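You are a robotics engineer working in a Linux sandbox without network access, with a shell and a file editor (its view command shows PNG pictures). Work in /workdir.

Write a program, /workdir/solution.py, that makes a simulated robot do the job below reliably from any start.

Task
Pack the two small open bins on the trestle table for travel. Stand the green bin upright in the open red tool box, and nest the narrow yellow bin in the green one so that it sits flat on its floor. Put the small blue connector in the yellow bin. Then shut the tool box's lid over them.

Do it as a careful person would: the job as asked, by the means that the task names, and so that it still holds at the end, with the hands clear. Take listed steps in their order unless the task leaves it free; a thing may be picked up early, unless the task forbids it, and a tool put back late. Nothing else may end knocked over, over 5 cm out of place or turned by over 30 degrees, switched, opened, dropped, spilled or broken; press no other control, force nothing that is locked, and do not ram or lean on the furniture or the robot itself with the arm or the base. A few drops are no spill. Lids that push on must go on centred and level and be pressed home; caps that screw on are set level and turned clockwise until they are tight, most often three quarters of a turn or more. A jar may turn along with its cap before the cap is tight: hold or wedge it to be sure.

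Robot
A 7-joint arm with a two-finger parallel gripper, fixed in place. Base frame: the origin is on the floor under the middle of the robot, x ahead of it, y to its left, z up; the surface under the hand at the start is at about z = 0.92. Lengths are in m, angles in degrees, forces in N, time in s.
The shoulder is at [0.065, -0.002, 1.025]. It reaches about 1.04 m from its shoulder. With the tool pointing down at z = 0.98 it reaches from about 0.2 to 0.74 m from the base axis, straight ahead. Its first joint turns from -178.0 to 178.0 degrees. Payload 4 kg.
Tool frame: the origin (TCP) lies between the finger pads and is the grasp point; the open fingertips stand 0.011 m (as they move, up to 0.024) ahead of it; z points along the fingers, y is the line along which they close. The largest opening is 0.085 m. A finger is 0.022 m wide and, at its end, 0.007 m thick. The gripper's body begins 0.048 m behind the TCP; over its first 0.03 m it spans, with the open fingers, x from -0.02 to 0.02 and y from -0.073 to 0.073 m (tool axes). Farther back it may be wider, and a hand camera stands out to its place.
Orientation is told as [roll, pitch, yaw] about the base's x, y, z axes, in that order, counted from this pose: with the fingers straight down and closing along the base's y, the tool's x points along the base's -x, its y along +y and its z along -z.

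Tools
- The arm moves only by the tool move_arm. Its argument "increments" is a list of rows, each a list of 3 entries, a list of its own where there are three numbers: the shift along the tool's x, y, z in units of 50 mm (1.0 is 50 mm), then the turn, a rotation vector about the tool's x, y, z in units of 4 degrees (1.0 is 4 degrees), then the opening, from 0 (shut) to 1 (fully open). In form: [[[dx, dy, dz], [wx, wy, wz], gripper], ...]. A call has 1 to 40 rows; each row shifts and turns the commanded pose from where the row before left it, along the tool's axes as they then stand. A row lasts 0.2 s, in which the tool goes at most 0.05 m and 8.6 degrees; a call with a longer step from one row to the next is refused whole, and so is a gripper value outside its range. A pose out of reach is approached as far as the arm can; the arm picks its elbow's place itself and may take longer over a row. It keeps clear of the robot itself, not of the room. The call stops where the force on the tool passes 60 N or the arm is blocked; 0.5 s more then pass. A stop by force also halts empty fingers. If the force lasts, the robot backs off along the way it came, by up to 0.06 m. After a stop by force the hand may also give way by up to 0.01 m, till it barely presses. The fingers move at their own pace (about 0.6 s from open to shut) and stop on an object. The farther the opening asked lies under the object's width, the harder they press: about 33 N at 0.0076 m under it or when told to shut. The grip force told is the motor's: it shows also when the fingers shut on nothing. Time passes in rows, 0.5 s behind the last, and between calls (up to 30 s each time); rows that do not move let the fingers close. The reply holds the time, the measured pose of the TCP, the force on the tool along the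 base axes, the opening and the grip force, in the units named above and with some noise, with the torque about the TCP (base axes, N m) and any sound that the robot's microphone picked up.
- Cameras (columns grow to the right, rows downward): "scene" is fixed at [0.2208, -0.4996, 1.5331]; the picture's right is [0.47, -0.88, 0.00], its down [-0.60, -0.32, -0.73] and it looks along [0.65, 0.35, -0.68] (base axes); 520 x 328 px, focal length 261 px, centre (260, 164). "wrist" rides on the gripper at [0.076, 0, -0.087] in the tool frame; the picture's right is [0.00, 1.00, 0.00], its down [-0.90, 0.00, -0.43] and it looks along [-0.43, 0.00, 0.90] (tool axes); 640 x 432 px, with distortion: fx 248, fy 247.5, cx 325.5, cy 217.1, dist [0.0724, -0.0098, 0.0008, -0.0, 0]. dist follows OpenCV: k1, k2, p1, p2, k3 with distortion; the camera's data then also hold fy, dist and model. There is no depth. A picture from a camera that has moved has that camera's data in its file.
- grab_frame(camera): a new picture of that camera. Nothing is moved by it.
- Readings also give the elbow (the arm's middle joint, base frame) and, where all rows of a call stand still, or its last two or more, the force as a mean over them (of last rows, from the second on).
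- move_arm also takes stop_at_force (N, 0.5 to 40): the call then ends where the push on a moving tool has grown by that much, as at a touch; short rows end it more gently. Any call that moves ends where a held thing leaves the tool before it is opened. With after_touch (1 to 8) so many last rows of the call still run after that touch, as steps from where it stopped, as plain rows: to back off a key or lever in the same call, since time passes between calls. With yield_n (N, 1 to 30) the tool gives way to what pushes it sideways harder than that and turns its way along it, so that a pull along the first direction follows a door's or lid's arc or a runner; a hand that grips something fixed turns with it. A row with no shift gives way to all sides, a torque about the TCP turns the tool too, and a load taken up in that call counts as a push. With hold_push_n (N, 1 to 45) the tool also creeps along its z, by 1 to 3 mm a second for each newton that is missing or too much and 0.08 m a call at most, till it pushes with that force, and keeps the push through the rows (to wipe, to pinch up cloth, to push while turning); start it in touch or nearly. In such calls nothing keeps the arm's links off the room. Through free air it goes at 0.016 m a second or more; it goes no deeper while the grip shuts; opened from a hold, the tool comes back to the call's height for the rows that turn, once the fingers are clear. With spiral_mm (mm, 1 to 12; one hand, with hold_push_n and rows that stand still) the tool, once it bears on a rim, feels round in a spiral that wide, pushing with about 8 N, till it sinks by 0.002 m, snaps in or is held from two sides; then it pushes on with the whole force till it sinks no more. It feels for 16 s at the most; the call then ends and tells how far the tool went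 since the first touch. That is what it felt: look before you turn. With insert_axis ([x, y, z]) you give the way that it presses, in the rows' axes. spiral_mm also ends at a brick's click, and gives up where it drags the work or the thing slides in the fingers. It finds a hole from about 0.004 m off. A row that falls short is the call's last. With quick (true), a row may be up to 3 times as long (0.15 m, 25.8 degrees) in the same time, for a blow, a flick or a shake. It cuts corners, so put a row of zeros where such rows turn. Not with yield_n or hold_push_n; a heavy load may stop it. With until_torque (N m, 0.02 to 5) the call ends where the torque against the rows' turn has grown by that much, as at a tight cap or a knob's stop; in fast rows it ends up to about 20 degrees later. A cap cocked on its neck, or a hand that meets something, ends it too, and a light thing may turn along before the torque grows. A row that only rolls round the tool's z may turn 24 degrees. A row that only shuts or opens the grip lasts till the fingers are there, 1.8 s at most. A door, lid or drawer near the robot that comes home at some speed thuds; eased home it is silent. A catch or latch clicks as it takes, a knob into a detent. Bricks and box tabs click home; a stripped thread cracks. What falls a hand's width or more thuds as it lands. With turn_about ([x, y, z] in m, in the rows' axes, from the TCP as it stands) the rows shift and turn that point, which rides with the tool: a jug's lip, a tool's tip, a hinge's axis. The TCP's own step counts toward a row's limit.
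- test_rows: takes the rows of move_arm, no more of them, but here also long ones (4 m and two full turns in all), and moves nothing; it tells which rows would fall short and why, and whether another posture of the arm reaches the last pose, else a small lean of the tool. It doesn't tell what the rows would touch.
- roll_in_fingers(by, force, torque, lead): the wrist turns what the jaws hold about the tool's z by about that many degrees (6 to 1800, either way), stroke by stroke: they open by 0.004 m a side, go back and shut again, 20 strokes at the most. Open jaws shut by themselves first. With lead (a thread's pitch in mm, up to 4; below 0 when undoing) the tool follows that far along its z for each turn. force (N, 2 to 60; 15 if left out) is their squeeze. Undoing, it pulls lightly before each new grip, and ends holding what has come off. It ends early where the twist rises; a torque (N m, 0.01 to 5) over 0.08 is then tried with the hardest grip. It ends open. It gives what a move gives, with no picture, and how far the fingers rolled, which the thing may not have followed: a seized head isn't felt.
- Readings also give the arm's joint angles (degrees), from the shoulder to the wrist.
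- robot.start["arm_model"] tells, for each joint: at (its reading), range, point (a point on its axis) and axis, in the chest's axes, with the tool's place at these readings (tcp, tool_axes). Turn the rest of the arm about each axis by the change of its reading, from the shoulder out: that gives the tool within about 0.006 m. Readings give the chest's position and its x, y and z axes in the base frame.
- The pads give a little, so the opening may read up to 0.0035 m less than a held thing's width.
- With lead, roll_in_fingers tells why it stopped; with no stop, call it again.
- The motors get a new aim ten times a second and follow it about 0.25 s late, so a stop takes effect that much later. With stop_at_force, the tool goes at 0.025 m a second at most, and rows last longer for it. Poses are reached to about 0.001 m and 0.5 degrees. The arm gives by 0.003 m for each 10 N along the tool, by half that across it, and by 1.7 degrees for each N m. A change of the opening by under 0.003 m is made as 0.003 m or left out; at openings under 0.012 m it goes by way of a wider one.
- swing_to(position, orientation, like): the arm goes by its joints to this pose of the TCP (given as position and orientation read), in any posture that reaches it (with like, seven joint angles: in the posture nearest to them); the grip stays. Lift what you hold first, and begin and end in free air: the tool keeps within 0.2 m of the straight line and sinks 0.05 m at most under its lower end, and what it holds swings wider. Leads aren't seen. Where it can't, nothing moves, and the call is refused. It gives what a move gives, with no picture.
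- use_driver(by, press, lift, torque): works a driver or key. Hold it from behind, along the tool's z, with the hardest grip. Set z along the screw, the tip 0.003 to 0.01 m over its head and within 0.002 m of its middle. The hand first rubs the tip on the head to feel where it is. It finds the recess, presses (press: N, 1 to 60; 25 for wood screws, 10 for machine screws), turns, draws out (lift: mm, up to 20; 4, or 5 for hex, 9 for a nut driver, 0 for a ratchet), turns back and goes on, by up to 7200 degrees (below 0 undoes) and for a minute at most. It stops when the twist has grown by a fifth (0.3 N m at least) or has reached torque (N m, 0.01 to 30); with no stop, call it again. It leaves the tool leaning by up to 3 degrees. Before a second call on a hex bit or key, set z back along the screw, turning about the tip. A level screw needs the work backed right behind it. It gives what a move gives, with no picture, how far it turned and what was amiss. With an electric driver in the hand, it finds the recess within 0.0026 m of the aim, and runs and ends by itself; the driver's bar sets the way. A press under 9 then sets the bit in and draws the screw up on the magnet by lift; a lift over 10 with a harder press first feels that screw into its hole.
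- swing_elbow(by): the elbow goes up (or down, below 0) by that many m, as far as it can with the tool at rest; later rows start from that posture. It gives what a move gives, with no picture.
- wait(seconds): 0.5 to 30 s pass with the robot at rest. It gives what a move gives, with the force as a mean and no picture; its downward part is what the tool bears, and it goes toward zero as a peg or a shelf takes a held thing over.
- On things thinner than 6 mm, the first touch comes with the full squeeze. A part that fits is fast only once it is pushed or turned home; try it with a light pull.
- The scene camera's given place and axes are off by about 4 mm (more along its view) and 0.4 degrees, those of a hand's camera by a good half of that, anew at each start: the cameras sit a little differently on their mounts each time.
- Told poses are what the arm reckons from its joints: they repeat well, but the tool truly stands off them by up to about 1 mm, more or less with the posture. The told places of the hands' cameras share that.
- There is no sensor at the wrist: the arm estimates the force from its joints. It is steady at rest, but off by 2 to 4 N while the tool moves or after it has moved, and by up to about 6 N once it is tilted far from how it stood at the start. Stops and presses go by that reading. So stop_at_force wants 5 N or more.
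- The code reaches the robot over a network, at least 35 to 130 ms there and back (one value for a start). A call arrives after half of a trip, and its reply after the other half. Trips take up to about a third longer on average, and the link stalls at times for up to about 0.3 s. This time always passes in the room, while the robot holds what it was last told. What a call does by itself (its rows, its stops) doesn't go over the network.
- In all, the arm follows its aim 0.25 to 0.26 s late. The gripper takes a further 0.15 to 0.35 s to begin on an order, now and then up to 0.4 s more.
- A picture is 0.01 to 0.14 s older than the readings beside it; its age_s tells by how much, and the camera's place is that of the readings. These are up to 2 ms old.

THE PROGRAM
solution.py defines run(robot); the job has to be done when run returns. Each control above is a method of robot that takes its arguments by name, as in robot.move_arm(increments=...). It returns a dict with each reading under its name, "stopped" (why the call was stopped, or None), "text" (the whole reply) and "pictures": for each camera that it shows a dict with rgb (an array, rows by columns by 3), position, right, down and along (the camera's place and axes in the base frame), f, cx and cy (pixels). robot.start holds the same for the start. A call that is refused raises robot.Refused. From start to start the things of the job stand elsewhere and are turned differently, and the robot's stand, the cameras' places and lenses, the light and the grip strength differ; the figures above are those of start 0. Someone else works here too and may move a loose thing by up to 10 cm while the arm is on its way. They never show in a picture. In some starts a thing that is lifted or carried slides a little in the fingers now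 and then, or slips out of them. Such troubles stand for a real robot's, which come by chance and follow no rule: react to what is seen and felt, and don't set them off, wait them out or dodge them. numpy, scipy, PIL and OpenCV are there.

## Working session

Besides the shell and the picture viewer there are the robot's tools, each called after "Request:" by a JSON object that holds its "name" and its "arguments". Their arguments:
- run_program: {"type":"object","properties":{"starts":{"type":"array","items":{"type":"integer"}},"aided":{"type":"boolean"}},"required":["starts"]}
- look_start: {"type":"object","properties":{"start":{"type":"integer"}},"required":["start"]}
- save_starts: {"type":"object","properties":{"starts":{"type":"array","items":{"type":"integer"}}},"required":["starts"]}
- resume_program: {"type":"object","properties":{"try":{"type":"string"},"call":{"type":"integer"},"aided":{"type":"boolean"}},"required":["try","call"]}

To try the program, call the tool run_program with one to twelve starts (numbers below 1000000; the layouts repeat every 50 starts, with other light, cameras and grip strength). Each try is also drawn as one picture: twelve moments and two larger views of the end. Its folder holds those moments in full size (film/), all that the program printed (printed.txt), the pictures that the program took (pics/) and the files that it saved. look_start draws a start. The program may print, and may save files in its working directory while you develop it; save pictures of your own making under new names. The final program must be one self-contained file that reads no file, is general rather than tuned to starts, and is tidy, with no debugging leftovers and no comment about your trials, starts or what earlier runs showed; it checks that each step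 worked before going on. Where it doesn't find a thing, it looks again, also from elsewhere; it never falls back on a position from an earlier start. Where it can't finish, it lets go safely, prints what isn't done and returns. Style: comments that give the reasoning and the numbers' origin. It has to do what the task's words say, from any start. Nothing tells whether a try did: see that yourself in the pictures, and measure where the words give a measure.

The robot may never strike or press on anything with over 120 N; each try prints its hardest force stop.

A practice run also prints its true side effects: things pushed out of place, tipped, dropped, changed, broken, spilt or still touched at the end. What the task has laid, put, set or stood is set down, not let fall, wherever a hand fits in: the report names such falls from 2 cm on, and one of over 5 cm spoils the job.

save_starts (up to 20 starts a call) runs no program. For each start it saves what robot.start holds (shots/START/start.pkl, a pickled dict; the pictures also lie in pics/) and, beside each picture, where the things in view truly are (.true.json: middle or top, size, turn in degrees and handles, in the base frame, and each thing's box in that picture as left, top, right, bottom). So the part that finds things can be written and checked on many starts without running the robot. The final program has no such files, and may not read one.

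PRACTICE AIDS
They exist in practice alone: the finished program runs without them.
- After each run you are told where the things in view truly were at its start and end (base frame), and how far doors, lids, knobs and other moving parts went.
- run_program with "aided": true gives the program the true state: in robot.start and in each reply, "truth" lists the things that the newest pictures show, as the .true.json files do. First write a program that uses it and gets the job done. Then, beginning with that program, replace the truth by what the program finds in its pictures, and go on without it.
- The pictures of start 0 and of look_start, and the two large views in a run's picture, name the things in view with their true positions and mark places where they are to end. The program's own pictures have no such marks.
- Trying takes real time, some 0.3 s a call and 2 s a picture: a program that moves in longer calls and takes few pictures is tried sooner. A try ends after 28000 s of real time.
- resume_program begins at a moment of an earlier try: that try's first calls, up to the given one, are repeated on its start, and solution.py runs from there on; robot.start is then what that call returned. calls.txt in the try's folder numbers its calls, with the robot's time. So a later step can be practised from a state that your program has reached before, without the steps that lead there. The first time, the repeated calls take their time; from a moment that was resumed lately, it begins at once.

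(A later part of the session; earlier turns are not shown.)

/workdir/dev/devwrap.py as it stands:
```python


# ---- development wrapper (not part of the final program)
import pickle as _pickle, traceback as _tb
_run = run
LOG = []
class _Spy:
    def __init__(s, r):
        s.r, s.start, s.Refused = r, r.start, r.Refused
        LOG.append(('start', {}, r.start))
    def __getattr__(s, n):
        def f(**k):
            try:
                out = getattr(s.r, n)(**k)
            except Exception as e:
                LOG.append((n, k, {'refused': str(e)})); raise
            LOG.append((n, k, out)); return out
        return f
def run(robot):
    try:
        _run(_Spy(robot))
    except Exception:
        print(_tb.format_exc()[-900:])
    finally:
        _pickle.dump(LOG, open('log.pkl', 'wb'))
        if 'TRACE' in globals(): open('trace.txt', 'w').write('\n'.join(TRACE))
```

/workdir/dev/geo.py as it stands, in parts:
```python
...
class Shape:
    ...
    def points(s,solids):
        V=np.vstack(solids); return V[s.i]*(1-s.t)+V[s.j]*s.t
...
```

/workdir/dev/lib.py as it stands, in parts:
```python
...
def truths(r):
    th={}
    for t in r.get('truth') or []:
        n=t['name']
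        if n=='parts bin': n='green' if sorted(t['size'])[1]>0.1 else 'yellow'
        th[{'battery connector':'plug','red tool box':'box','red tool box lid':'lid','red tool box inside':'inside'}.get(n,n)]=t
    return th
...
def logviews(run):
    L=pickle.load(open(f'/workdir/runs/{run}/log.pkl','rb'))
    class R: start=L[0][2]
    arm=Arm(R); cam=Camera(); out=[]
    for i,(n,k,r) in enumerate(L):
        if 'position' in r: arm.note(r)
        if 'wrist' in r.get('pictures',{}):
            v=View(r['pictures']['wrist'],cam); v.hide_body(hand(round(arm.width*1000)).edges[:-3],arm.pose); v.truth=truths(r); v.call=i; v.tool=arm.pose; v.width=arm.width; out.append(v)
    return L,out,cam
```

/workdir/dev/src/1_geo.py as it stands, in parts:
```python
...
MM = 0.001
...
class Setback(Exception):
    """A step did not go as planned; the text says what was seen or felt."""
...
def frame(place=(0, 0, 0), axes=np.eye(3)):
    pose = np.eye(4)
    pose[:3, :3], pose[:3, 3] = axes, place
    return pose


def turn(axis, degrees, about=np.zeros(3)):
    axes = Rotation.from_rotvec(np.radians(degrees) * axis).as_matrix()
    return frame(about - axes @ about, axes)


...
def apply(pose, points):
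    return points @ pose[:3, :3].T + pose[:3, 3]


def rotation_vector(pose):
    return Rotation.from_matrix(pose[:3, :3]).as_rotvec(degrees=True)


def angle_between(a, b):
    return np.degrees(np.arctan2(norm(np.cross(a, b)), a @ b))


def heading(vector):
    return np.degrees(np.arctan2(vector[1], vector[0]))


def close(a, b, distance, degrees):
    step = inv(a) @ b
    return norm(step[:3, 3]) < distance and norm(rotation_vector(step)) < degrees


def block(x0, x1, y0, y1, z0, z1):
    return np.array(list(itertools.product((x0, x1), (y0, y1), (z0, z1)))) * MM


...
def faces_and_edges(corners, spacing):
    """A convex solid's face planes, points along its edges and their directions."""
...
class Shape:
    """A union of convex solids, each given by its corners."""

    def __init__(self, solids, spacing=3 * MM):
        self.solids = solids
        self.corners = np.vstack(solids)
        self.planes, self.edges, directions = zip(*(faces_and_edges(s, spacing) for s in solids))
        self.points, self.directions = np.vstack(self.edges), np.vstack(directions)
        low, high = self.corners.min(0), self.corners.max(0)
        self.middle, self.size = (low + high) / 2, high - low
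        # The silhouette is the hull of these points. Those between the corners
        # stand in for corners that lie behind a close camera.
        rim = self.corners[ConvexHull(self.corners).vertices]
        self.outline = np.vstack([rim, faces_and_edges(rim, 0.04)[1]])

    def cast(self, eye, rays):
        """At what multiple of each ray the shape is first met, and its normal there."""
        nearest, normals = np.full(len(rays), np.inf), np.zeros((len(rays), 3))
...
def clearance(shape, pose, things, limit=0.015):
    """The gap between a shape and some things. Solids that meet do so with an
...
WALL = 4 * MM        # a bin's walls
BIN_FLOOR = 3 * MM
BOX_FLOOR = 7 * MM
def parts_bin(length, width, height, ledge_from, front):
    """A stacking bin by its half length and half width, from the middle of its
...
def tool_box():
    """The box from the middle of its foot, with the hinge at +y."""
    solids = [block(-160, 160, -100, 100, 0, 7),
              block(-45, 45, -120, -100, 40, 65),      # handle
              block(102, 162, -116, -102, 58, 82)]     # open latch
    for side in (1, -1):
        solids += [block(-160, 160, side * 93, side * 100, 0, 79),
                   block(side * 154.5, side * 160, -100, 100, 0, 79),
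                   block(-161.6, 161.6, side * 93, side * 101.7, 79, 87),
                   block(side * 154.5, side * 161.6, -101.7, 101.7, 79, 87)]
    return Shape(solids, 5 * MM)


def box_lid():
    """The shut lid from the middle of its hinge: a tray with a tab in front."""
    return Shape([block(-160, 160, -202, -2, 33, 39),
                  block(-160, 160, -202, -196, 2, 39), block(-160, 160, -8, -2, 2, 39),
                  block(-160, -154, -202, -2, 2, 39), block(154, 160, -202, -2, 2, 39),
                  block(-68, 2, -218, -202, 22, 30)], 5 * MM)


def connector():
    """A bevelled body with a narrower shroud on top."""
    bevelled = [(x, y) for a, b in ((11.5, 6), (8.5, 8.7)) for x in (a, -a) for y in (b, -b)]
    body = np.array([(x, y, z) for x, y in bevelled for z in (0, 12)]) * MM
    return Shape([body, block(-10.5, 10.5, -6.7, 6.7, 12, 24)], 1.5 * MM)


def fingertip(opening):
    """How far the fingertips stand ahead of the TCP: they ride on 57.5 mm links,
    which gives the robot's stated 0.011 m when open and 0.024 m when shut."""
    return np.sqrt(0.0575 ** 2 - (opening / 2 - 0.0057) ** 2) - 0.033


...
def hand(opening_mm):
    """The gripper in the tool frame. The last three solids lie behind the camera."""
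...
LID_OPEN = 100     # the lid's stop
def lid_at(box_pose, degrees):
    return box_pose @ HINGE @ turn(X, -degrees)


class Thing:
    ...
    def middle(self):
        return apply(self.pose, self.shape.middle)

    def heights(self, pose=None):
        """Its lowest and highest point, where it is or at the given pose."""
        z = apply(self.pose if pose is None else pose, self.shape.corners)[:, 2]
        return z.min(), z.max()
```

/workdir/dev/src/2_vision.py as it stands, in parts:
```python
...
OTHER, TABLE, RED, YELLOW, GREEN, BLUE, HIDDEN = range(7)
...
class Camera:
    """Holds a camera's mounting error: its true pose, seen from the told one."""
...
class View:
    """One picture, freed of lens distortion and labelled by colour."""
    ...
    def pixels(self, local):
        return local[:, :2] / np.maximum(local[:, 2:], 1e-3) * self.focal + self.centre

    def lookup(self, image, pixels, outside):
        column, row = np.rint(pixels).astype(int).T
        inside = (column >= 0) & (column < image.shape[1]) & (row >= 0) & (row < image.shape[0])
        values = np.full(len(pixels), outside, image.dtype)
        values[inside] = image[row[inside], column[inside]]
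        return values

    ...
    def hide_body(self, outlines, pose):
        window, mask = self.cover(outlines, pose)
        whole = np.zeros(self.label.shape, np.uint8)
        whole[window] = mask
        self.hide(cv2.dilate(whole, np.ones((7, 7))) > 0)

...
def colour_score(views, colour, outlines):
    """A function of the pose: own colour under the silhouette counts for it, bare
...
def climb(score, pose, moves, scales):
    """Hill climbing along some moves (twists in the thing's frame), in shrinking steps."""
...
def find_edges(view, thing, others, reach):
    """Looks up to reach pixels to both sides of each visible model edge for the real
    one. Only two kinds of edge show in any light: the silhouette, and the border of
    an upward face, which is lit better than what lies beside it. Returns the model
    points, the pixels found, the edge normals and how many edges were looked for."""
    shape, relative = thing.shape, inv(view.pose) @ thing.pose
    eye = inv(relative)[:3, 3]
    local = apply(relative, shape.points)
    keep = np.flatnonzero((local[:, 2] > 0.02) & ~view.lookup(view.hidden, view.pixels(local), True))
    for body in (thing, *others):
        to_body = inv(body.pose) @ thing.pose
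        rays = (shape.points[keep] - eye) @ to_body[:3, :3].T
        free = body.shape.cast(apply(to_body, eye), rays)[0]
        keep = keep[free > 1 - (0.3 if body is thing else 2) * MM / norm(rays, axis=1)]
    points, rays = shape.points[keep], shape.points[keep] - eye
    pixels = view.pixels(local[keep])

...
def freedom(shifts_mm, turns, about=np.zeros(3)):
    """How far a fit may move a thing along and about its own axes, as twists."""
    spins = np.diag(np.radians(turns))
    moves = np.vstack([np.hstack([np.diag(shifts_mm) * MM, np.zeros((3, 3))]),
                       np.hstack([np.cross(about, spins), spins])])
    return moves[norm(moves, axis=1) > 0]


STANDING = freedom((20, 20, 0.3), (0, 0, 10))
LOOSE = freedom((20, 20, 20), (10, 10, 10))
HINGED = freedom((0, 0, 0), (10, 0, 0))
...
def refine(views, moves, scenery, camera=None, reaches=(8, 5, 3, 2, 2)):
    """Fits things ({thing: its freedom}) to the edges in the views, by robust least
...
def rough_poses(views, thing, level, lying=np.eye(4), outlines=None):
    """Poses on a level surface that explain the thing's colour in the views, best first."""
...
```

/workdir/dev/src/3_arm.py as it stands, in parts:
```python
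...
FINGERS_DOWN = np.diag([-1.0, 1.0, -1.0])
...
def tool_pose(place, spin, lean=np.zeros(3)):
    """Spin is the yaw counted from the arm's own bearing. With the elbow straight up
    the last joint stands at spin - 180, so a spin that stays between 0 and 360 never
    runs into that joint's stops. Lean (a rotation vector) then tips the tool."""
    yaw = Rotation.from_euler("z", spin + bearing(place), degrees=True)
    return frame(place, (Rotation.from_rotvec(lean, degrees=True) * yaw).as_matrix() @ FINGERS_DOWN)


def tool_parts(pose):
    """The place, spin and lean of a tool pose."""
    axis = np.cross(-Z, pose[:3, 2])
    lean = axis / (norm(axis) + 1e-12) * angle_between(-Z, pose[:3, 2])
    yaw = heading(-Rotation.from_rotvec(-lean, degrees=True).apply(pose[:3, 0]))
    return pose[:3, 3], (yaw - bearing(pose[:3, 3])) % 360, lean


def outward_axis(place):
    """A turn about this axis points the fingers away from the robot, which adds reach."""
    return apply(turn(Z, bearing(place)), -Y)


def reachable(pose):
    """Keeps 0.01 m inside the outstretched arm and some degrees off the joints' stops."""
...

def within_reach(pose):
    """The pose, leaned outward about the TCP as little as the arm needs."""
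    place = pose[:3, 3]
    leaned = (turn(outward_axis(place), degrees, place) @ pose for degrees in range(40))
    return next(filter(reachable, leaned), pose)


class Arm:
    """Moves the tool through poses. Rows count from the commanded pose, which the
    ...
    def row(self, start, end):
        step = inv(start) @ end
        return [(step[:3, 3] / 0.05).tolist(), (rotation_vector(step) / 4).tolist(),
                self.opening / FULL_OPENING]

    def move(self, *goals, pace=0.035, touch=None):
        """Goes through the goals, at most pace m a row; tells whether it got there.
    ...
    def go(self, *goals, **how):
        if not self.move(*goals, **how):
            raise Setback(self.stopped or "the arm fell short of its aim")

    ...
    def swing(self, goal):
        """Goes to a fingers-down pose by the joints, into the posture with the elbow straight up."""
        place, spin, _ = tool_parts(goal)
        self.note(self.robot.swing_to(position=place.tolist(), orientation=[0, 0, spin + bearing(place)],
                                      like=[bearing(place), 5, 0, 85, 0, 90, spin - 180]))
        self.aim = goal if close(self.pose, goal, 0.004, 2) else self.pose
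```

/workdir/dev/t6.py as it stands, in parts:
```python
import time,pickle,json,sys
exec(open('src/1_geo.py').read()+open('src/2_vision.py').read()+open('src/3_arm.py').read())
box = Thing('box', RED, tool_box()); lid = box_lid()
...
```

View /workdir/dev/c.png

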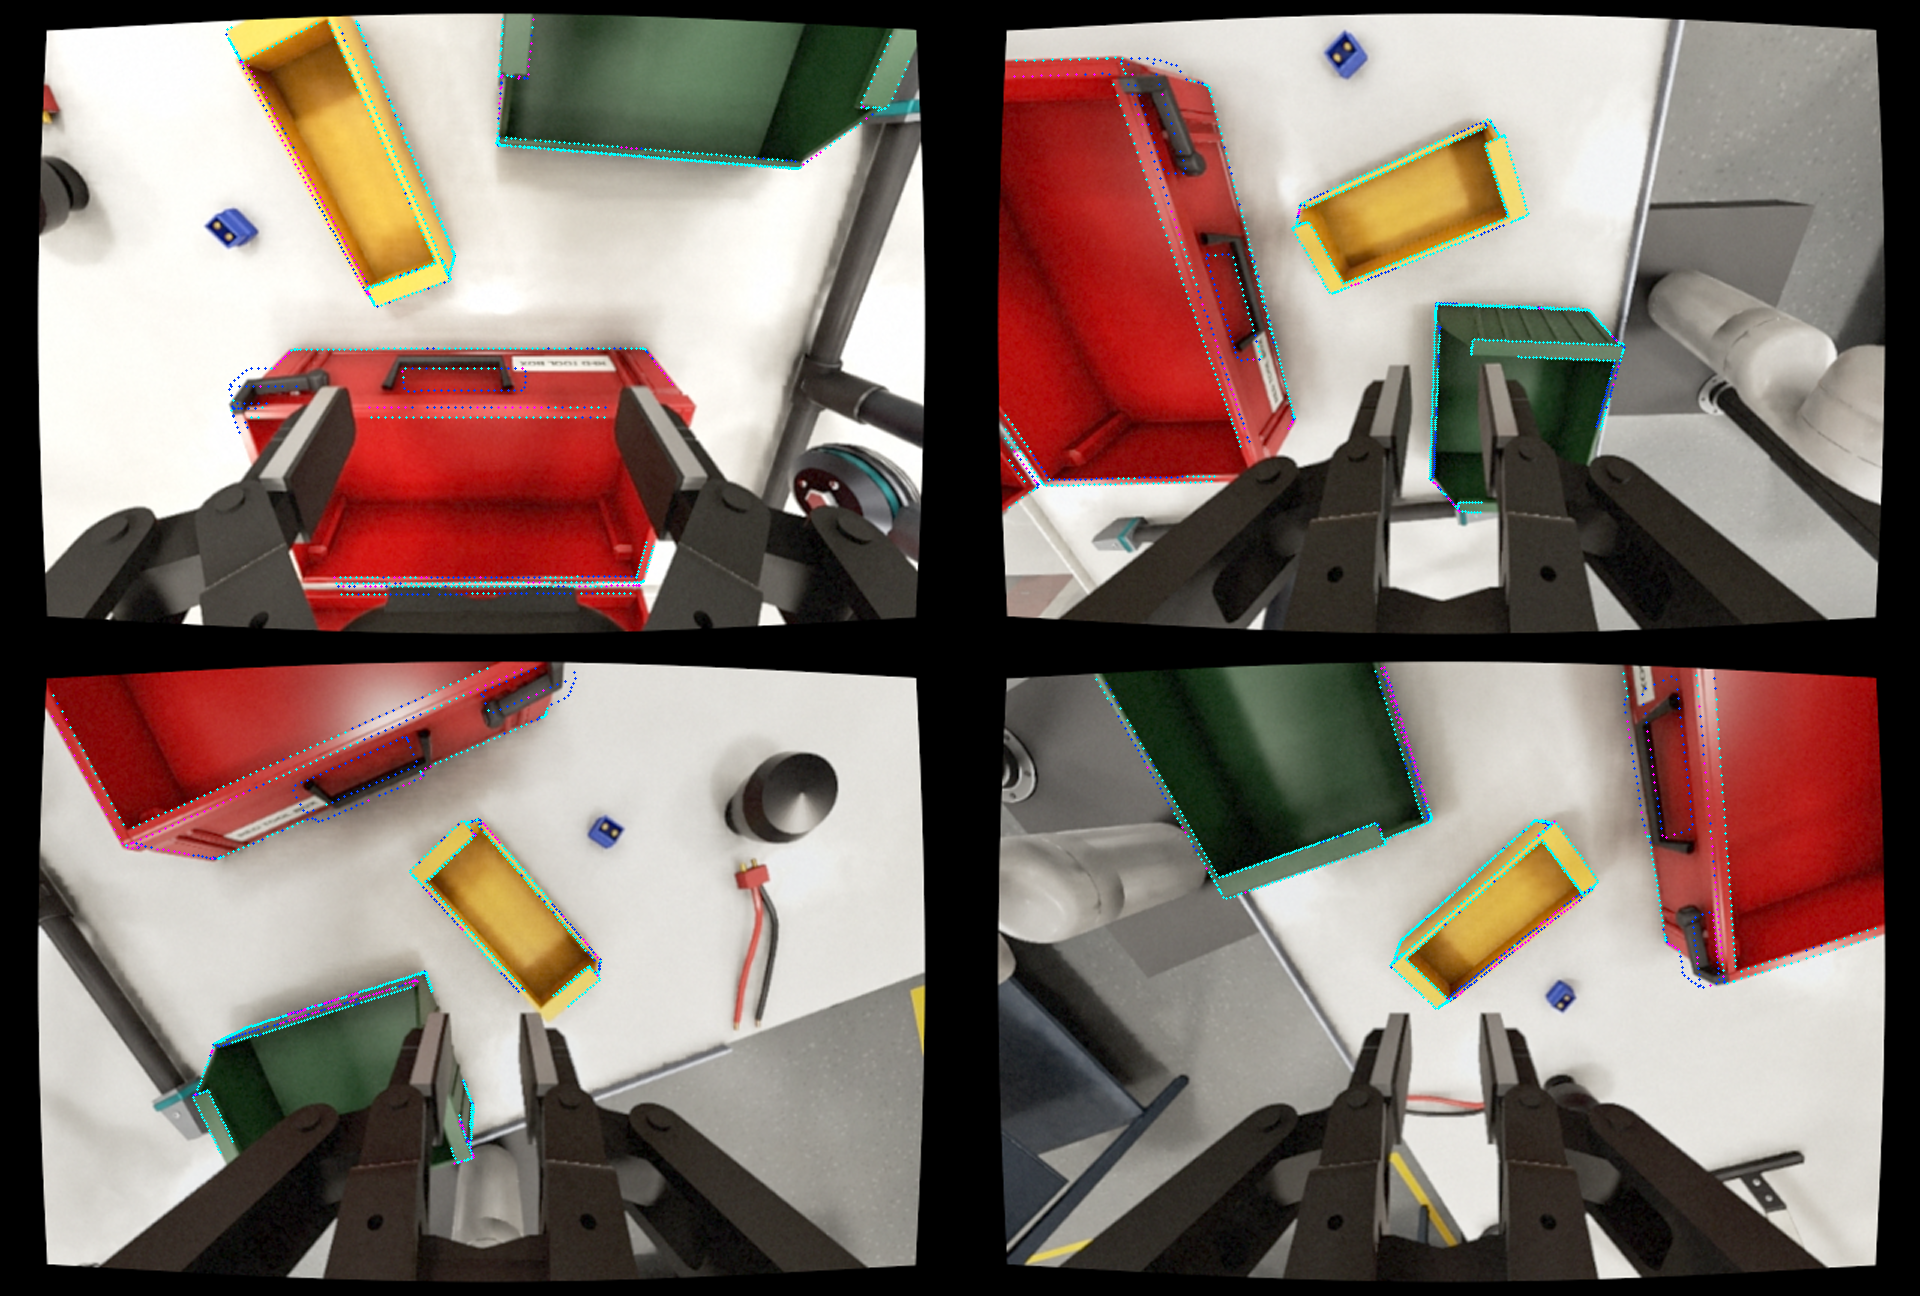

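```bash
cd /workdir/dev; python - <<'E'
s=open('src/1_geo.py').read()
s=s.replace('''    """A union of convex solids, each given by its corners."""

    def __init__(self, solids, spacing=3 * MM):
        self.solids = solids
        self.corners = np.vstack(solids)
        self.planes, self.edges, directions = zip(*(faces_and_edges(s, spacing) for s in solids))
        self.points, self.directions = np.vstack(self.edges), np.vstack(directions)
        low, high = self.corners.min(0), self.corners.max(0)
''','''    """A union of convex solids, each given by its corners. Fittings are solids that
    only enclose some part, so their edges are not looked for in pictures."""

    def __init__(self, solids, spacing=3 * MM, fittings=()):
        self.corners = np.vstack(solids)
        self.planes, self.edges, directions = zip(*(faces_and_edges(s, spacing) for s in (*solids, *fittings)))
        self.points, self.directions = np.vstack(self.edges), np.vstack(directions)
        self.true_edge = np.arange(len(self.points)) < sum(map(len, self.edges[:len(solids)]))
        low, high = self.points.min(0), self.points.max(0)
''')
s=s.replace('''    solids = [block(-160, 160, -100, 100, 0, 7),
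              block(-45, 45, -120, -100, 40, 65),      # handle
              block(102, 162, -116, -102, 58, 82)]     # open latch
''','''    solids = [block(-160, 160, -100, 100, 0, 7)]
''').replace('''    return Shape(solids, 5 * MM)
''','''    handle, open_latch = block(-42, 56, -125, -100, 35, 62), block(100, 162, -118, -102, 55, 82)
    return Shape(solids, 5 * MM, fittings=[handle, open_latch])
''')
s=s.replace('''block(-68, 2, -218, -202, 22, 30)], 5 * MM)''','''block(-68, 2, -218, -202, 22, 30)],
                 5 * MM, fittings=[block(88, 104, -216, -202, 8, 20)])    # the latch's peg''')
open('src/1_geo.py','w').write(s)
s=open('src/2_vision.py').read()
s=s.replace("keep = np.flatnonzero((local[:, 2] > 0.02) & ~view.lookup(view.hidden, view.pixels(local), True))",
"hidden = view.lookup(view.hidden, view.pixels(local), True)\n    keep = np.flatnonzero(shape.true_edge & (local[:, 2] > 0.02) & ~hidden)")
open('src/2_vision.py','w').write(s)
s=open('src/3_arm.py').read()
s=s.replace('''def within_reach(pose):
    """The pose, leaned outward about the TCP as little as the arm needs."""
    place = pose[:3, 3]
    leaned = (turn(outward_axis(place), degrees, place) @ pose for degrees in range(40))
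    return next(filter(reachable, leaned), pose)
''','''def within_reach(pose, about=None, axis=None):
    """The pose, leaned outward as little as the arm needs; about the TCP if not told."""
    about = pose[:3, 3] if about is None else about
    axis = outward_axis(about) if axis is None else axis * np.sign(axis @ outward_axis(about))
    leaned = (turn(axis, degrees, about) @ pose for degrees in np.arange(0, 40, 0.5))
    return next(filter(reachable, leaned), pose)


def raised(pose, height):
    return frame(height * Z) @ pose
''')
open('src/3_arm.py','w').write(s)
E
cat > src/4_job.py <<'E'

# ----------------------------------------------------------------------- job

TABLE_TOP = 0.92        # as the robot's description gives it
CRUISE = 1.11           # TCP height at which a held green bin passes 0.02 m over the box
LOOK_HEIGHT = 1.17      # about as high as the wrist can hold the fingers straight down
PINCH_DEPTH = 0.024     # two thirds of a pad, and the knuckles stay over the box's rim
LIGHT_TOUCH, FIRM_TOUCH = 6, 10     # N; the force reading drifts by up to 4 N in motion
TRIES = 6

# The lid's way down, as rows of: its angle; the hand's lean; the finger that bears
# on it (1 upper, -1 lower); the edge that it bears on, as mm from the hinge and mm
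# over the rim; how far the fingertip reaches past that edge. The hinge's friction
# holds the lid down to about 60 degrees, so the upper finger pulls it by its tab.
# From there it sinks by itself, and the lower finger bears it: first under its rim,
# then under the tab, where the finger is not trapped when the lid is shut.
LID_WAY = ((100, 55, 1, 218, 30, 18), (80, 48, 1, 218, 30, 20), (60, 42, 1, 218, 30, 22),
           (45, 42, -1, 202, 2, 14), (14, 45, -1, 202, 2, 12), (6, 45, -1, 218, 22, 14),
           (-1.5, 45, -1, 218, 22, 14))
LID_OPENING = 0.06      # spans the lid's 39 mm at every lean of that table
TAB_X = -0.033

TRACE = []
def trace(*a):
    TRACE.append(' '.join(str(np.round(x, 2)) if isinstance(x, (float, np.ndarray)) else str(x) for x in a))
def show(T):
    return np.r_[T[:3, 3] * 1000, rotation_vector(T)].round(1)


class Job:
    def __init__(self, robot):
        self.robot, self.arm, self.camera = robot, Arm(robot), Camera()
        self.box = Thing("red tool box", RED, tool_box())
        self.lid = Thing("lid", RED, box_lid())
        self.green = Thing("green bin", GREEN, parts_bin(98, 75, 80, ledge_from=-45, front=43))
        self.yellow = Thing("yellow bin", YELLOW, parts_bin(83, 35, 55, ledge_from=-21.5, front=27.5))
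        self.plug = Thing("blue connector", BLUE, connector())
        self.things = (self.box, self.lid, self.green, self.yellow, self.plug)
        self.lid_angle = LID_OPEN
        self.views = []         # pictures from above, which also show where there is room
        self.failed_grasps = []
        self.held = None
        self.hold = None        # the held thing's pose, seen from the arm's aim

    def scenery(self, *but):
        return [thing for thing in self.things if thing.pose is not None and thing not in but]

    # ---- seeing

    def view_of(self, shot):
        view = View(shot, self.camera)
        view.hide_body(hand(round(self.arm.width / MM)).edges[:-3], self.arm.pose)
        return view

    def look(self):
        return self.view_of(self.robot.grab_frame(camera="wrist")["pictures"]["wrist"])

    def track(self, thing, views, moves=STANDING, reaches=(8, 5, 3, 2, 2)):
        """Refits a thing from where it is thought to be, and keeps that pose if the
        fit is poor. A right fit meets over half of the edges, a wrong one under a third."""
        before = thing.pose
        share, hits = refine(views, {thing: moves}, self.scenery(), reaches=reaches)[thing]
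        trace('track', len(LOG), thing.name, share, hits, show(inv(before) @ thing.pose))
        if share < 0.4 or hits < 20:
            thing.pose = before
            return False
        return True

    def search(self, thing, views):
        """Finds a thing anew. The colours can't tell its two ends apart, the edges can."""
        fits = []
        for pose in rough_poses(views, thing, TABLE_TOP)[:3]:
            for flip in (0, 180):
                thing.pose = pose @ turn(Z, flip)
                share, hits = refine(views, {thing: STANDING}, self.scenery())[thing]
                fits.append((share * hits, share, hits, thing.pose))
        trace('search', len(LOG), thing.name, [(round(float(f[1]), 2), int(f[2])) for f in fits])
        _, share, hits, pose = max(fits, key=lambda fit: fit[0], default=(0, 0, 0, None))
        thing.pose = pose if share >= 0.4 and hits >= 20 else None
        return thing.pose is not None

    def find_box(self, views):
        outlines = [self.box.shape.outline, apply(lid_at(np.eye(4), self.lid_angle), self.lid.shape.outline)]
        poses = rough_poses(views, self.box, TABLE_TOP, outlines=outlines)
        if poses:
            self.box.pose = poses[0]
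            self.lid.pose = lid_at(self.box.pose, self.lid_angle)
        return bool(poses)

    def yard(self, height):
        """The place in front of the box where the hand turns: a held bin sweeps 0.18 m
        around it, so it lies that far from the box's front wall."""
        return np.append(apply(self.box.pose, np.array([0.04, -0.28, 0]))[:2], height)

    def look_around(self, place, spins):
        views = []
        for spin in spins:
            self.arm.go(within_reach(tool_pose(place, spin)))
            views.append(self.look())
        return views

    def survey(self):
        """Finds the box and the things, and the hand camera's mounting error with them:
        that error turns with the hand while the things stay where they are."""
        pictures, place = self.robot.start["pictures"], np.append(self.arm.pose[:2, 3], LOOK_HEIGHT)
        views = [View(pictures["scene"], Camera()), self.view_of(pictures["wrist"])]
        self.arm.swing(tool_pose(place, 40))
        self.arm.opening = 0.024
        if not self.find_box(views) and not self.find_box(self.look_around(place, (270, 180, 110, 40))):
            raise Setback("the red tool box is nowhere to be seen")
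        self.views = views[1:] + self.look_around(self.yard(LOOK_HEIGHT), (40, 110, 180, 270))
        self.find_box(self.views)
        refine(self.views, {self.box: STANDING}, self.scenery(), self.camera, reaches=(10, 8, 5, 3, 2))
        self.lid.pose = lid_at(self.box.pose, self.lid_angle)
        bins = [thing for thing in (self.green, self.yellow) if self.search(thing, self.views)]
        fits = refine(self.views, dict.fromkeys([self.box] + bins, STANDING), self.scenery(), self.camera,
                      reaches=(5, 3, 2, 2))
        trace('survey', show(self.camera.error), np.array([f[0] for f in fits.values()]))
        if fits[self.box][0] < 0.3:
            raise Setback("the red thing on the table doesn't fit the tool box")
        self.lid.pose = lid_at(self.box.pose, self.lid_angle)
        self.search(self.plug, self.views)

    def locate(self, thing):
        """Looks for a thing from where the hand is, then from all round the yard, then
        from beside it on the side where the table is bare."""
        if self.search(thing, [self.look()]):
            return
        for offset in ((0, 0, 0), (0.2, 0.05, 0), (0, 0.15, 0)):
            place = self.yard(LOOK_HEIGHT) + self.box.pose[:3, :3] @ offset
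            self.travel(within_reach(tool_pose(place, 270)))
            views = self.look_around(place, (270, 180, 90))
            self.views += views
            if self.search(thing, views):
                return
        raise Setback(f"the {thing.name} is nowhere to be seen")

    # ---- moving about

    def travel(self, goal):
        """Goes up, across and down; wide turns are made in the yard."""
        (here, spin, lean), (there, new_spin, new_lean) = tool_parts(self.arm.aim), tool_parts(goal)
        height = max(here[2], there[2], CRUISE if self.held is None else 0)
        way = [tool_pose((*here[:2], height), spin, lean)]
        if abs(new_spin - spin) > 30:
            way += [tool_pose(self.yard(height), spin), tool_pose(self.yard(height), new_spin)]
        way += [tool_pose((*there[:2], height), new_spin, new_lean)]
        self.arm.go(*map(within_reach, way), goal)

    def clutter(self, points):
        """How many of the points may lie in something unknown: at least two pictures
        show them, and none of them against the table or one of the job's things."""
        labels = []
        for view in self.views:
            local = apply(inv(view.pose), points)
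            labels.append(np.where(local[:, 2] > 0.02, view.lookup(view.label, view.pixels(local), HIDDEN), HIDDEN))
        labels = np.array(labels)
        return (((labels == OTHER).sum(0) >= 2) & np.isin(labels, (OTHER, HIDDEN)).all(0)).sum()

    def roomiest(self, options, obstacles):
        """The best of some (tool pose, opening, cost). A cost of 1 weighs as much as
        1 mm less room, and room beyond 8 mm, twice the errors, is worth nothing more."""
        best = (-np.inf, None, None)
        for pose, opening, cost in sorted(options, key=lambda option: option[2]):
            if reachable(pose) and 8 - cost > best[0]:
                shape = hand(round(opening / MM))
                way = [within_reach(raised(pose, height)) for height in (0, 0.02, 0.05)]
                room = min(clearance(shape, p, obstacles, 0.008) for p in way) / MM
                if room > 1 and apply(pose, shape.corners)[:, 2].min() > TABLE_TOP + 0.002:
                    worth = room - cost - 0.1 * self.clutter(apply(pose, shape.points))
                    if worth > best[0]: note = (room, cost, self.clutter(apply(pose, shape.points)), tool_parts(pose)[1:])
                    best = max(best, (worth, pose, opening), key=lambda option: option[0])
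        if best[1] is None:
            raise Setback("there is no room for the hand")
        trace('roomiest', best[0], note, best[2])
        return best[1:]

    # ---- taking hold

    def wall_grasps(self, thing):
        """Pinches of a bin's tall wall, best at its middle, where the bin hangs level."""
        top = thing.shape.corners.max(0)
        for along, depth, opening, yaw in itertools.product(
                (0, 0.015, -0.015), (PINCH_DEPTH, 0.016), (0.024, 0.014), (0, 180)):
            tcp = (along, top[1] - WALL / 2, top[2] - depth + fingertip(WALL))
            pose = thing.pose @ frame(tcp, FINGERS_DOWN) @ turn(Z, yaw)
            cost = (abs(along) / 4 + (PINCH_DEPTH - depth) / 3 + (0.024 - opening) / 5) / MM
            yield pose, opening, cost + abs(tool_parts(pose)[1] - 180) / 180

    def plug_grasps(self, thing):
        """Grips across the connector, best across its flat sides and from straight
        above, with the fingertips 4 mm over what it stands on."""
        tips = np.append(thing.middle[:2], thing.heights()[0] + 0.004)
        level_axes = [k for k in range(3) if abs(thing.pose[2, k]) < 0.6]
        for k, yaw, lean, play in itertools.product(level_axes, (90, -90), (0, 15, -15, 30, -30), (0.016, 0.008)):
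            width = thing.shape.size[k]
            pose = frame(tips) @ turn(Z, heading(thing.pose[:3, k]) + yaw) @ frame(axes=FINGERS_DOWN)
            # Leaning lowers a corner of the 22 mm wide fingertips.
            pose = raised(pose @ turn(Y, lean), 0.011 * abs(np.sin(np.radians(lean))))
            pose = within_reach(pose @ frame(-fingertip(width) * Z), tips)
            cost = 2 * (k != 1) + abs(lean) / 8 + (0.016 - play) / MM / 4
            yield pose, width + play, cost + abs(tool_parts(pose)[1] - 180) / 180

    def approach(self, thing):
        """Brings the open fingers just over the thing and returns the grasp. Someone
        may move the thing meanwhile, so two pictures in a row have to agree."""
        for _ in range(TRIES):
            if thing.pose is None:
                self.locate(thing)
            options = self.plug_grasps(thing) if thing is self.plug else self.wall_grasps(thing)
            options = [(pose, opening, cost + 6 * sum(close(pose, f, 0.008, 10) for f in self.failed_grasps))
                       for pose, opening, cost in options]
            grasp, self.arm.opening = self.roomiest(options, self.scenery(*[self.plug] * (thing is self.plug)))
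            on_thing, planned = inv(thing.pose) @ grasp, thing.pose
            self.travel(within_reach(raised(grasp, CRUISE - grasp[2, 3])))
            if not self.track(thing, [self.look()]):
                self.locate(thing)
            elif close(thing.pose, planned, 0.008, 10):
                planned = thing.pose
                self.arm.go(within_reach(raised(planned @ on_thing, PINCH_DEPTH + 0.015)), pace=0.02)
                if self.track(thing, [self.look()]) and close(thing.pose, planned, 0.004, 6):
                    return thing.pose @ on_thing
        raise Setback(f"the {thing.name} is not where it was a moment before")

    def pick(self, thing):
        grasp = self.approach(thing)
        self.failed_grasps.append(grasp)
        self.arm.go(grasp, pace=0.005, touch=FIRM_TOUCH)
        self.arm.grip(0)
        trace('grip', self.arm.width * 1000)
        self.held, self.hold = thing, inv(self.arm.aim) @ thing.pose
        self.arm.go(within_reach(raised(self.arm.aim, 0.015)), pace=0.008)
        self.check_hold(self.look())
        self.failed_grasps.pop()
        lift = self.box.heights()[1] + 0.022 - thing.heights()[0]
        self.arm.go(within_reach(raised(self.arm.aim, lift)), pace=0.02)

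    def check_hold(self, view):
        """Measures how the thing lies in the fingers. Between flat pads it can slide
        and swivel, and its weight tips it a little."""
        thing = self.held
        thing.pose = self.arm.aim @ self.hold
        in_tool = freedom((10, 1, 10), (3, 10, 1), about=0.012 * Z)
        to_thing = inv(self.hold)
        spins = in_tool[:, 3:] @ to_thing[:3, :3].T
        moves = np.hstack([in_tool[:, :3] @ to_thing[:3, :3].T + np.cross(to_thing[:3, 3], spins), spins])
        if not self.track(thing, [view], moves, reaches=(14, 8, 5, 3, 2, 2)):
            expected = thing.pose
            score = colour_score([view], thing.colour, [thing.shape.outline])
            thing.pose = climb(score, thing.pose, moves[[0, 2, 4]], (0.5, 0.2))[1]
            if not self.track(thing, [view], moves):
                thing.pose = expected
                if thing is not self.plug or self.arm.width < 0.008:
                    raise Setback(f"the {thing.name} is not seen in the fingers")
        self.hold = inv(self.arm.aim) @ thing.pose
        trace('hold', show(self.hold), self.arm.width * 1000)

    # ---- putting down

    def holding_at(self, pose):
        """The tool pose that holds the thing at a pose, leaned about its foot if need be."""
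        tool = pose @ inv(self.hold)
        foot = apply(pose, apply(inv(pose), tool[:3, 3]) * (1, 1, 0))
        return within_reach(tool, foot, pose[:3, 0])

    def release(self, opening):
        """Opens the fingers, draws them straight up and out, and looks at the result."""
        thing = self.held
        thing.pose, self.held = self.arm.aim @ self.hold, None
        self.arm.grip(opening)
        self.arm.go(within_reach(raised(self.arm.aim, 0.03)), pace=0.008, touch=FIRM_TOUCH)
        self.arm.go(within_reach(raised(self.arm.aim, CRUISE - self.arm.aim[2, 3])), pace=0.02)
        if not self.track(thing, [self.look()], LOOSE):
            self.locate(thing)

    def set_down(self, tool):
        """Lowers the thing till it touches, slowly over the last 5 mm, since a stop
        takes 0.25 s, and to 3 mm below where the touch is due."""
        self.arm.go(within_reach(raised(tool, 0.005)), pace=0.005, touch=FIRM_TOUCH)
        self.arm.move(raised(tool, -0.003), pace=0.0008, touch=LIGHT_TOUCH)
        trace('set down', (self.arm.pose[2, 3] - tool[2, 3]) * 1000, self.arm.stopped)

    def steer(self, container, pose, tolerance):
        """Brings the held bin to a pose within a container. Both are measured in one
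        picture, so that the camera's and the arm's errors drop out between them."""
        for _ in range(4):
            tool = self.holding_at(container.pose @ pose)
            wanted = inv(container.pose) @ tool @ self.hold
            self.arm.go(tool, pace=0.005, touch=FIRM_TOUCH)
            view = self.look()
            self.check_hold(view)
            self.track(container, [view])
            miss = inv(wanted) @ inv(container.pose) @ self.held.pose
            trace('steer', show(miss))
            # Along the bin is where room is short; across and up 3 mm will do.
            if abs(miss[0, 3]) < tolerance and close(miss, np.eye(4), tolerance + 0.003, 1.5):
                return
        raise Setback(f"the {self.held.name} doesn't follow the hand")

    def stand_green(self):
        # The tall wall faces the robot, the nearest grip for the arm, and the bin sits
        # 5 mm toward the hinge, which leaves 23 mm for the outer finger.
        seat = frame((0, 0.005, BOX_FLOOR)) @ turn(Z, 180)
        self.pick(self.green)
        self.travel(self.holding_at(self.box.pose @ raised(seat, 0.102)))
        self.steer(self.box, raised(seat, 0.097), 0.003)
        self.steer(self.box, raised(seat, 0.025), 0.003)
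        self.set_down(self.holding_at(self.box.pose @ seat))
        self.release(0.013)

    def nest_yellow(self):
        """The green bin's ledges are 168 mm apart and the yellow one's span 166 mm, but
        below them it is only 163 mm long. So it goes in tipped by 5 degrees with its
        ribbed end first, shifts that end under the ledge, and only then levels out."""
        across = -0.008     # keeps the outer knuckle off the green bin's tall wall

        def tipped(sunk):
            return frame((0, across, 0.078)) @ turn(Y, 5) @ frame((-0.0015, 0, -sunk))

        self.pick(self.yellow)
        self.travel(self.holding_at(self.green.pose @ tipped(-0.025)))
        self.steer(self.green, tipped(-0.016), 0.0006)
        self.steer(self.green, tipped(0.018), 0.0012)
        self.steer(self.green, tipped(0.052), 0.0015)
        way = [frame(0.004 * X) @ tipped(0.053), frame((0.003, across, 0.014))]
        self.arm.go(*(self.holding_at(self.green.pose @ pose) for pose in way), pace=0.003, touch=FIRM_TOUCH)
        self.steer(self.green, frame((0, across, 0.012)), 0.003)
        self.set_down(self.holding_at(self.green.pose @ frame((0, across, BIN_FLOOR))))
        self.release(0.013)

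    def put_plug(self):
        self.pick(self.plug)
        self.check_hold(self.look())
        foot = np.append(self.plug.middle[:2], self.plug.heights()[0])
        grip, opening = frame(-foot) @ self.arm.aim, self.arm.width + 0.009
        options = []
        for along, across, yaw in itertools.product((0, 0.02, -0.02), (0, 0.006, -0.006), range(0, 360, 15)):
            spot = apply(self.yellow.pose, np.array([along, across, BIN_FLOOR]))
            upright = frame(spot) @ turn(Z, yaw + heading(self.yellow.pose[:3, 0]) - heading(grip[:3, 0])) @ grip
            pose = within_reach(upright, spot)
            options.append((pose, opening, abs(along) / 0.02 + abs(across) / 0.012
                            + angle_between(pose[:3, 2], upright[:3, 2]) / 4))
        tool, _ = self.roomiest(options, self.scenery(self.plug))
        self.travel(within_reach(raised(tool, 0.095)))
        view, expected = self.look(), self.yellow.pose
        self.check_hold(view)
        self.track(self.yellow, [view])
        self.set_down(within_reach(self.yellow.pose @ inv(expected) @ tool))
        self.release(opening)

    # ---- the lid

    def lid_grip(self, angle):
        """The tool pose that has the lid's front edge between its fingers at an angle."""
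        leans, places = [], []
        for at, lean, finger, out, over, past in LID_WAY:
            tipped = turn(X, lean + at)[:3, :3]
            ahead, upward = tipped @ -Z, tipped @ Y
            places.append(np.array([TAB_X, -out * MM, over * MM]) - finger * LID_OPENING / 2 * upward
                          + (past * MM - fingertip(LID_OPENING)) * ahead)
            leans.append(lean)
        *place, lean = (np.interp(-angle, [-row[0] for row in LID_WAY], column)
                        for column in (*np.transpose(places), leans))
        axes = (self.box.pose @ turn(X, lean) @ turn(Z, 180))[:3, :3] @ FINGERS_DOWN
        return frame(apply(lid_at(self.box.pose, angle), np.array(place)), axes)

    def measure_lid(self, views):
        score = colour_score(views, RED, [self.lid.shape.outline])
        fits = []
        for angle in (self.lid_angle, max(range(0, LID_OPEN + 1, 4), key=lambda a: score(lid_at(self.box.pose, a)))):
            self.lid.pose = lid_at(self.box.pose, angle)
            share, hits = refine(views, {self.lid: HINGED}, self.scenery())[self.lid]
            fits.append((share * hits, -rotation_vector(inv(self.box.pose) @ self.lid.pose)[0]))
            trace('lid', angle, share, hits, fits[-1][1])
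        self.lid_angle = max(fits)[1]
        self.lid.pose = lid_at(self.box.pose, self.lid_angle)

    def shut_lid(self):
        self.arm.opening = LID_OPENING
        first = self.lid_grip(self.lid_angle)
        # The fingers come in along their own line, 8 mm clear of the tab.
        first = frame(0.008 * first[:3, 1] * np.sign(first[2, 1])) @ first
        self.travel(tool_pose(self.yard(LOOK_HEIGHT), tool_parts(first)[1]))
        self.arm.go(first @ frame(-0.07 * Z))
        self.arm.go(first, pace=0.005, touch=FIRM_TOUCH)
        angles = np.linspace(self.lid_angle, LID_WAY[-1][0], int(self.lid_angle / 2) + 2)
        # Lifting the lid's 1 kg or so takes a few N, so only a jam passes 20 N.
        self.arm.go(*map(self.lid_grip, angles), pace=0.008, touch=20)
        self.arm.go(self.arm.aim @ frame(-0.04 * Z), pace=0.008)
        self.lid_angle = 0
        self.arm.go(raised(self.arm.aim, 0.08))
        self.measure_lid(self.look_around(self.yard(LOOK_HEIGHT), (90, 30)))

    # ---- the whole job

    def stands_in(self, thing, container, floor):
        if thing.pose is None or container.pose is None:
            return False
        inside = inv(container.pose) @ thing.pose
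        trace('stands_in', thing.name, show(inside))
        within = (np.abs(apply(inside, thing.shape.middle)[:2]) < container.shape.size[:2] / 2).all()
        if thing is self.plug:
            return within and thing.heights()[0] < container.heights()[0] + floor + 0.008
        return within and abs(inside[2, 3] - floor) < 0.004 and angle_between(inside[:3, 2], Z) < 3

    def steps(self):
        return (("the green bin stands in the tool box", self.stand_green,
                 lambda: self.stands_in(self.green, self.box, BOX_FLOOR)),
                ("the yellow bin sits in the green one", self.nest_yellow,
                 lambda: self.stands_in(self.yellow, self.green, BIN_FLOOR)),
                ("the connector is in the yellow bin", self.put_plug,
                 lambda: self.stands_in(self.plug, self.yellow, BIN_FLOOR)),
                ("the lid is shut", self.shut_lid, lambda: self.lid_angle < 2))


def run(robot):
    job = Job(robot)
    job.survey()
    for aim, step, done in job.steps():
        step()
        print(aim, done())
E
cat > build.sh <<'E'
#!/bin/bash
cd /workdir/dev; cat src/*.py devwrap.py > ../solution.py; python -m pyflakes ../solution.py 2>/dev/null; python -c "import ast;ast.parse(open('/workdir/solution.py').read())"
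E
chmod +x build.sh; ./build.sh
cat > t9.py <<'E'
from lib import *
LOG=[]
L,views,cam=logviews('008_start8')
class R: start=L[0][2]
j=Job(R)
for c,yaw in (((.73,-.05),-90),((.68,0),-90),((.587,.445),-45)):
    j.box.pose=frame((*c,.92))@turn(Z,yaw); print(c)
    for a in (100,90,80,70,60,52,45,30,14,10,6,3,0):
        T=j.lid_grip(a); j.lid.pose=lid_at(j.box.pose,a); h=hand(60)
        free=[b for b in np.arange(max(a-15,0),a+15,.5) if clearance(h,T,[type('t',(),dict(pose=lid_at(j.box.pose,b),shape=j.lid.shape))])>0]
        print(a,T[:3,3],reachable(T),round(tool_parts(T)[1]),'box',round(clearance(h,T,[j.box])*1000,1),'lid',round(clearance(h,T,[j.lid])*1000,1),free[:1],free[-1:])
        if c[0]<.7 and a<100: break
E
python t9.py
```

```text
(0.73, -0.05)
100 [ 0.88 -0.02  1.19] True 91 box 15.0 lid 0.0 [np.float64(96.0)] [np.float64(114.5)]
90 [ 0.84 -0.02  1.2 ] True 91 box 15.0 lid 0.6 [np.float64(81.0)] [np.float64(104.5)]
80 [ 0.8  -0.02  1.2 ] True 91 box 15.0 lid 0.0 [np.float64(71.5)] [np.float64(94.5)]
70 [ 0.77 -0.02  1.2 ] True 91 box 15.0 lid -0.6 [np.float64(62.5)] [np.float64(84.5)]
60 [ 0.73 -0.02  1.19] True 91 box 15.0 lid -2.8 [np.float64(52.0)] [np.float64(74.5)]
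52 [ 0.72 -0.02  1.18] True 91 box 15.0 lid 8.9 [np.float64(48.5)] [np.float64(54.5)]
45 [ 0.71 -0.02  1.18] True 91 box 15.0 lid 0.0 [np.float64(30.0)] [np.float64(51.5)]
30 [ 0.68 -0.02  1.13] True 92 box 15.0 lid 0.6 [np.float64(15.0)] [np.float64(35.0)]
14 [ 0.65 -0.02  1.08] True 92 box 15.0 lid 0.0 [np.float64(14.0)] [np.float64(16.5)]
10 [ 0.64 -0.02  1.08] True 92 box 15.0 lid -2.4 [np.float64(11.5)] [np.float64(14.5)]
6 [ 0.64 -0.02  1.08] True 92 box 15.0 lid -0.0 [np.float64(6.5)] [np.float64(12.5)]
3 [ 0.63 -0.02  1.07] True 92 box 15.0 lid 0.1 [np.float64(3.0)] [np.float64(9.0)]
0 [ 0.63 -0.02  1.05] True 92 box 8.4 lid 0.0 [np.float64(0.0)] [np.float64(5.0)]
(0.68, 0)
100 [0.83 0.03 1.19] True 88 box 15.0 lid -0.0 [np.float64(96.0)] [np.float64(114.5)]
90 [0.79 0.03 1.2 ] True 87 box 15.0 lid 0.6 [np.float64(81.0)] [np.float64(104.5)]
(0.587, 0.445)
100 [0.67 0.58 1.19] True 92 box 15.0 lid 0.0 [np.float64(96.0)] [np.float64(114.5)]
90 [0.64 0.55 1.2 ] True 92 box 15.0 lid 0.6 [np.float64(81.0)] [np.float64(104.5)]
```

Request:
{"name": "run_program", "arguments": {"starts": [1], "aided": true}}

```text
start 1: the program ran to its end; ended at 143 s after 80 calls; force stops 0; side effects: none; picture: runs/009_start1/film.png
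truly, at the start (base frame, m): parts bin middle [0.39, 0.062, 0.96], turned 166.0 degrees; red tool box inside top [0.68, -0.05, 0.927], turned -90.0 degrees; parts bin middle [0.405, -0.174, 0.947], turned 170.0 degrees; battery connector middle [0.421, -0.09, 0.932], turned -160.0 degrees; red tool box lid middle [0.828, -0.05, 1.105], turned to 100.0 degrees (shut 0.0, open 100.0); red tool box latch middle [0.57, -0.185, 0.994], turned to 80.0 degrees (shut 0.0, open 80.0); red tool box middle [0.67, -0.05, 0.964], turned -90.0 degrees; battery lead middle [0.321, -0.319, 0.93], turned -90.0 degrees; hexacopter fifth motor middle [0.629, 0.202, 1.039], turned to 0.0 degrees (shut 0.0, open 360.0); hexacopter fourth motor middle [0.274, 0.311, 1.044], turned to 0.0 degrees (shut 0.0, open 360.0); satellite antenna middle [0.44, -0.35, 0.949], turned -90.0 degrees; far right folding arm middle [0.606, 0.263, 1.195], turned to -0.0 degrees (shut 0.0, open 72.0); right folding arm middle [0.331, 0.355, 1.193], turned to -0.0 degrees (shut 0.0, open 70.0)
truly, at the end (base frame, m): parts bin middle [0.685, -0.049, 0.967], turned 89.0 degrees; parts bin middle [0.696, -0.05, 0.958], turned 89.0 degrees; red tool box lid middle [0.828, -0.05, 1.105], turned to 100.0 degrees (shut 0.0, open 100.0); red tool box middle [0.67, -0.05, 0.964], turned -90.0 degrees; hexacopter fifth motor middle [0.629, 0.202, 1.039], turned to 0.0 degrees (shut 0.0, open 360.0); far right folding arm middle [0.606, 0.263, 1.195], turned to -0.0 degrees (shut 0.0, open 72.0); red tool box latch middle [0.57, -0.185, 0.994], turned to 80.0 degrees (shut 0.0, open 80.0); far left folding arm middle [0.832, 0.388, 1.205], turned to -0.0 degrees (shut 0.0, open 64.0); hexacopter sixth motor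 middle [0.909, 0.35, 1.065], turned to 0.0 degrees (shut 0.0, open 360.0)
truly, parts that move: red tool box lid turns from 0 (shut) to 100 (open) degrees: 100 at the start, 100 to 100 on the way, 100 at the end; red tool box latch turns from 0 (shut) to 80 (open) degrees: 80 at the start, 80 to 80 on the way, 80 at the end; hexacopter fifth motor turns from 0 (shut) to 360 (open) degrees: 0 at the start, 0 to 0 on the way, 0 at the end; hexacopter fourth motor turns from 0 (shut) to 360 (open) degrees: 0 at the start, 0 to 0 on the way, 0 at the end; far right folding arm turns from 0 (shut) to 72 (open) degrees: -0 at the start, -0 to -0 on the way, -0 at the end; right folding arm turns from 0 (shut) to 70 (open) degrees: -0 at the start, -0 to -0 on the way, -0 at the end; far left folding arm turns from 0 (shut) to 64 (open) degrees: -0 at the start, -0 to -0 on the way, -0 at the end; hexacopter sixth motor turns from 0 (shut) to 360 (open) degrees: 0 at the start, 0 to 0 on the way, 0 at the end
the green bin stands in the tool box True
the yellow bin sits in the green one False
the connector is in the yellow bin True
Traceback (most recent call last):
  File "solution.py", line 1072, in run
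    _run(_Spy(robot))
    ~~~~^^^^^^^^^^^^^
  File "solution.py", line 1050, in run
    step()
    ~~~~^^
  File "solution.py", line 1014, in shut_lid
    self.arm.go(first @ frame(-0.07 * Z))
    ~~~~~~~~~~~^^^^^^^^^^^^^^^^^^^^^^^^^^
  File "solution.py", line 618, in go
    raise Setback(self.stopped or "the arm fell short of its aim")
<run_path>.Setback: the arm fell short of its aim
```

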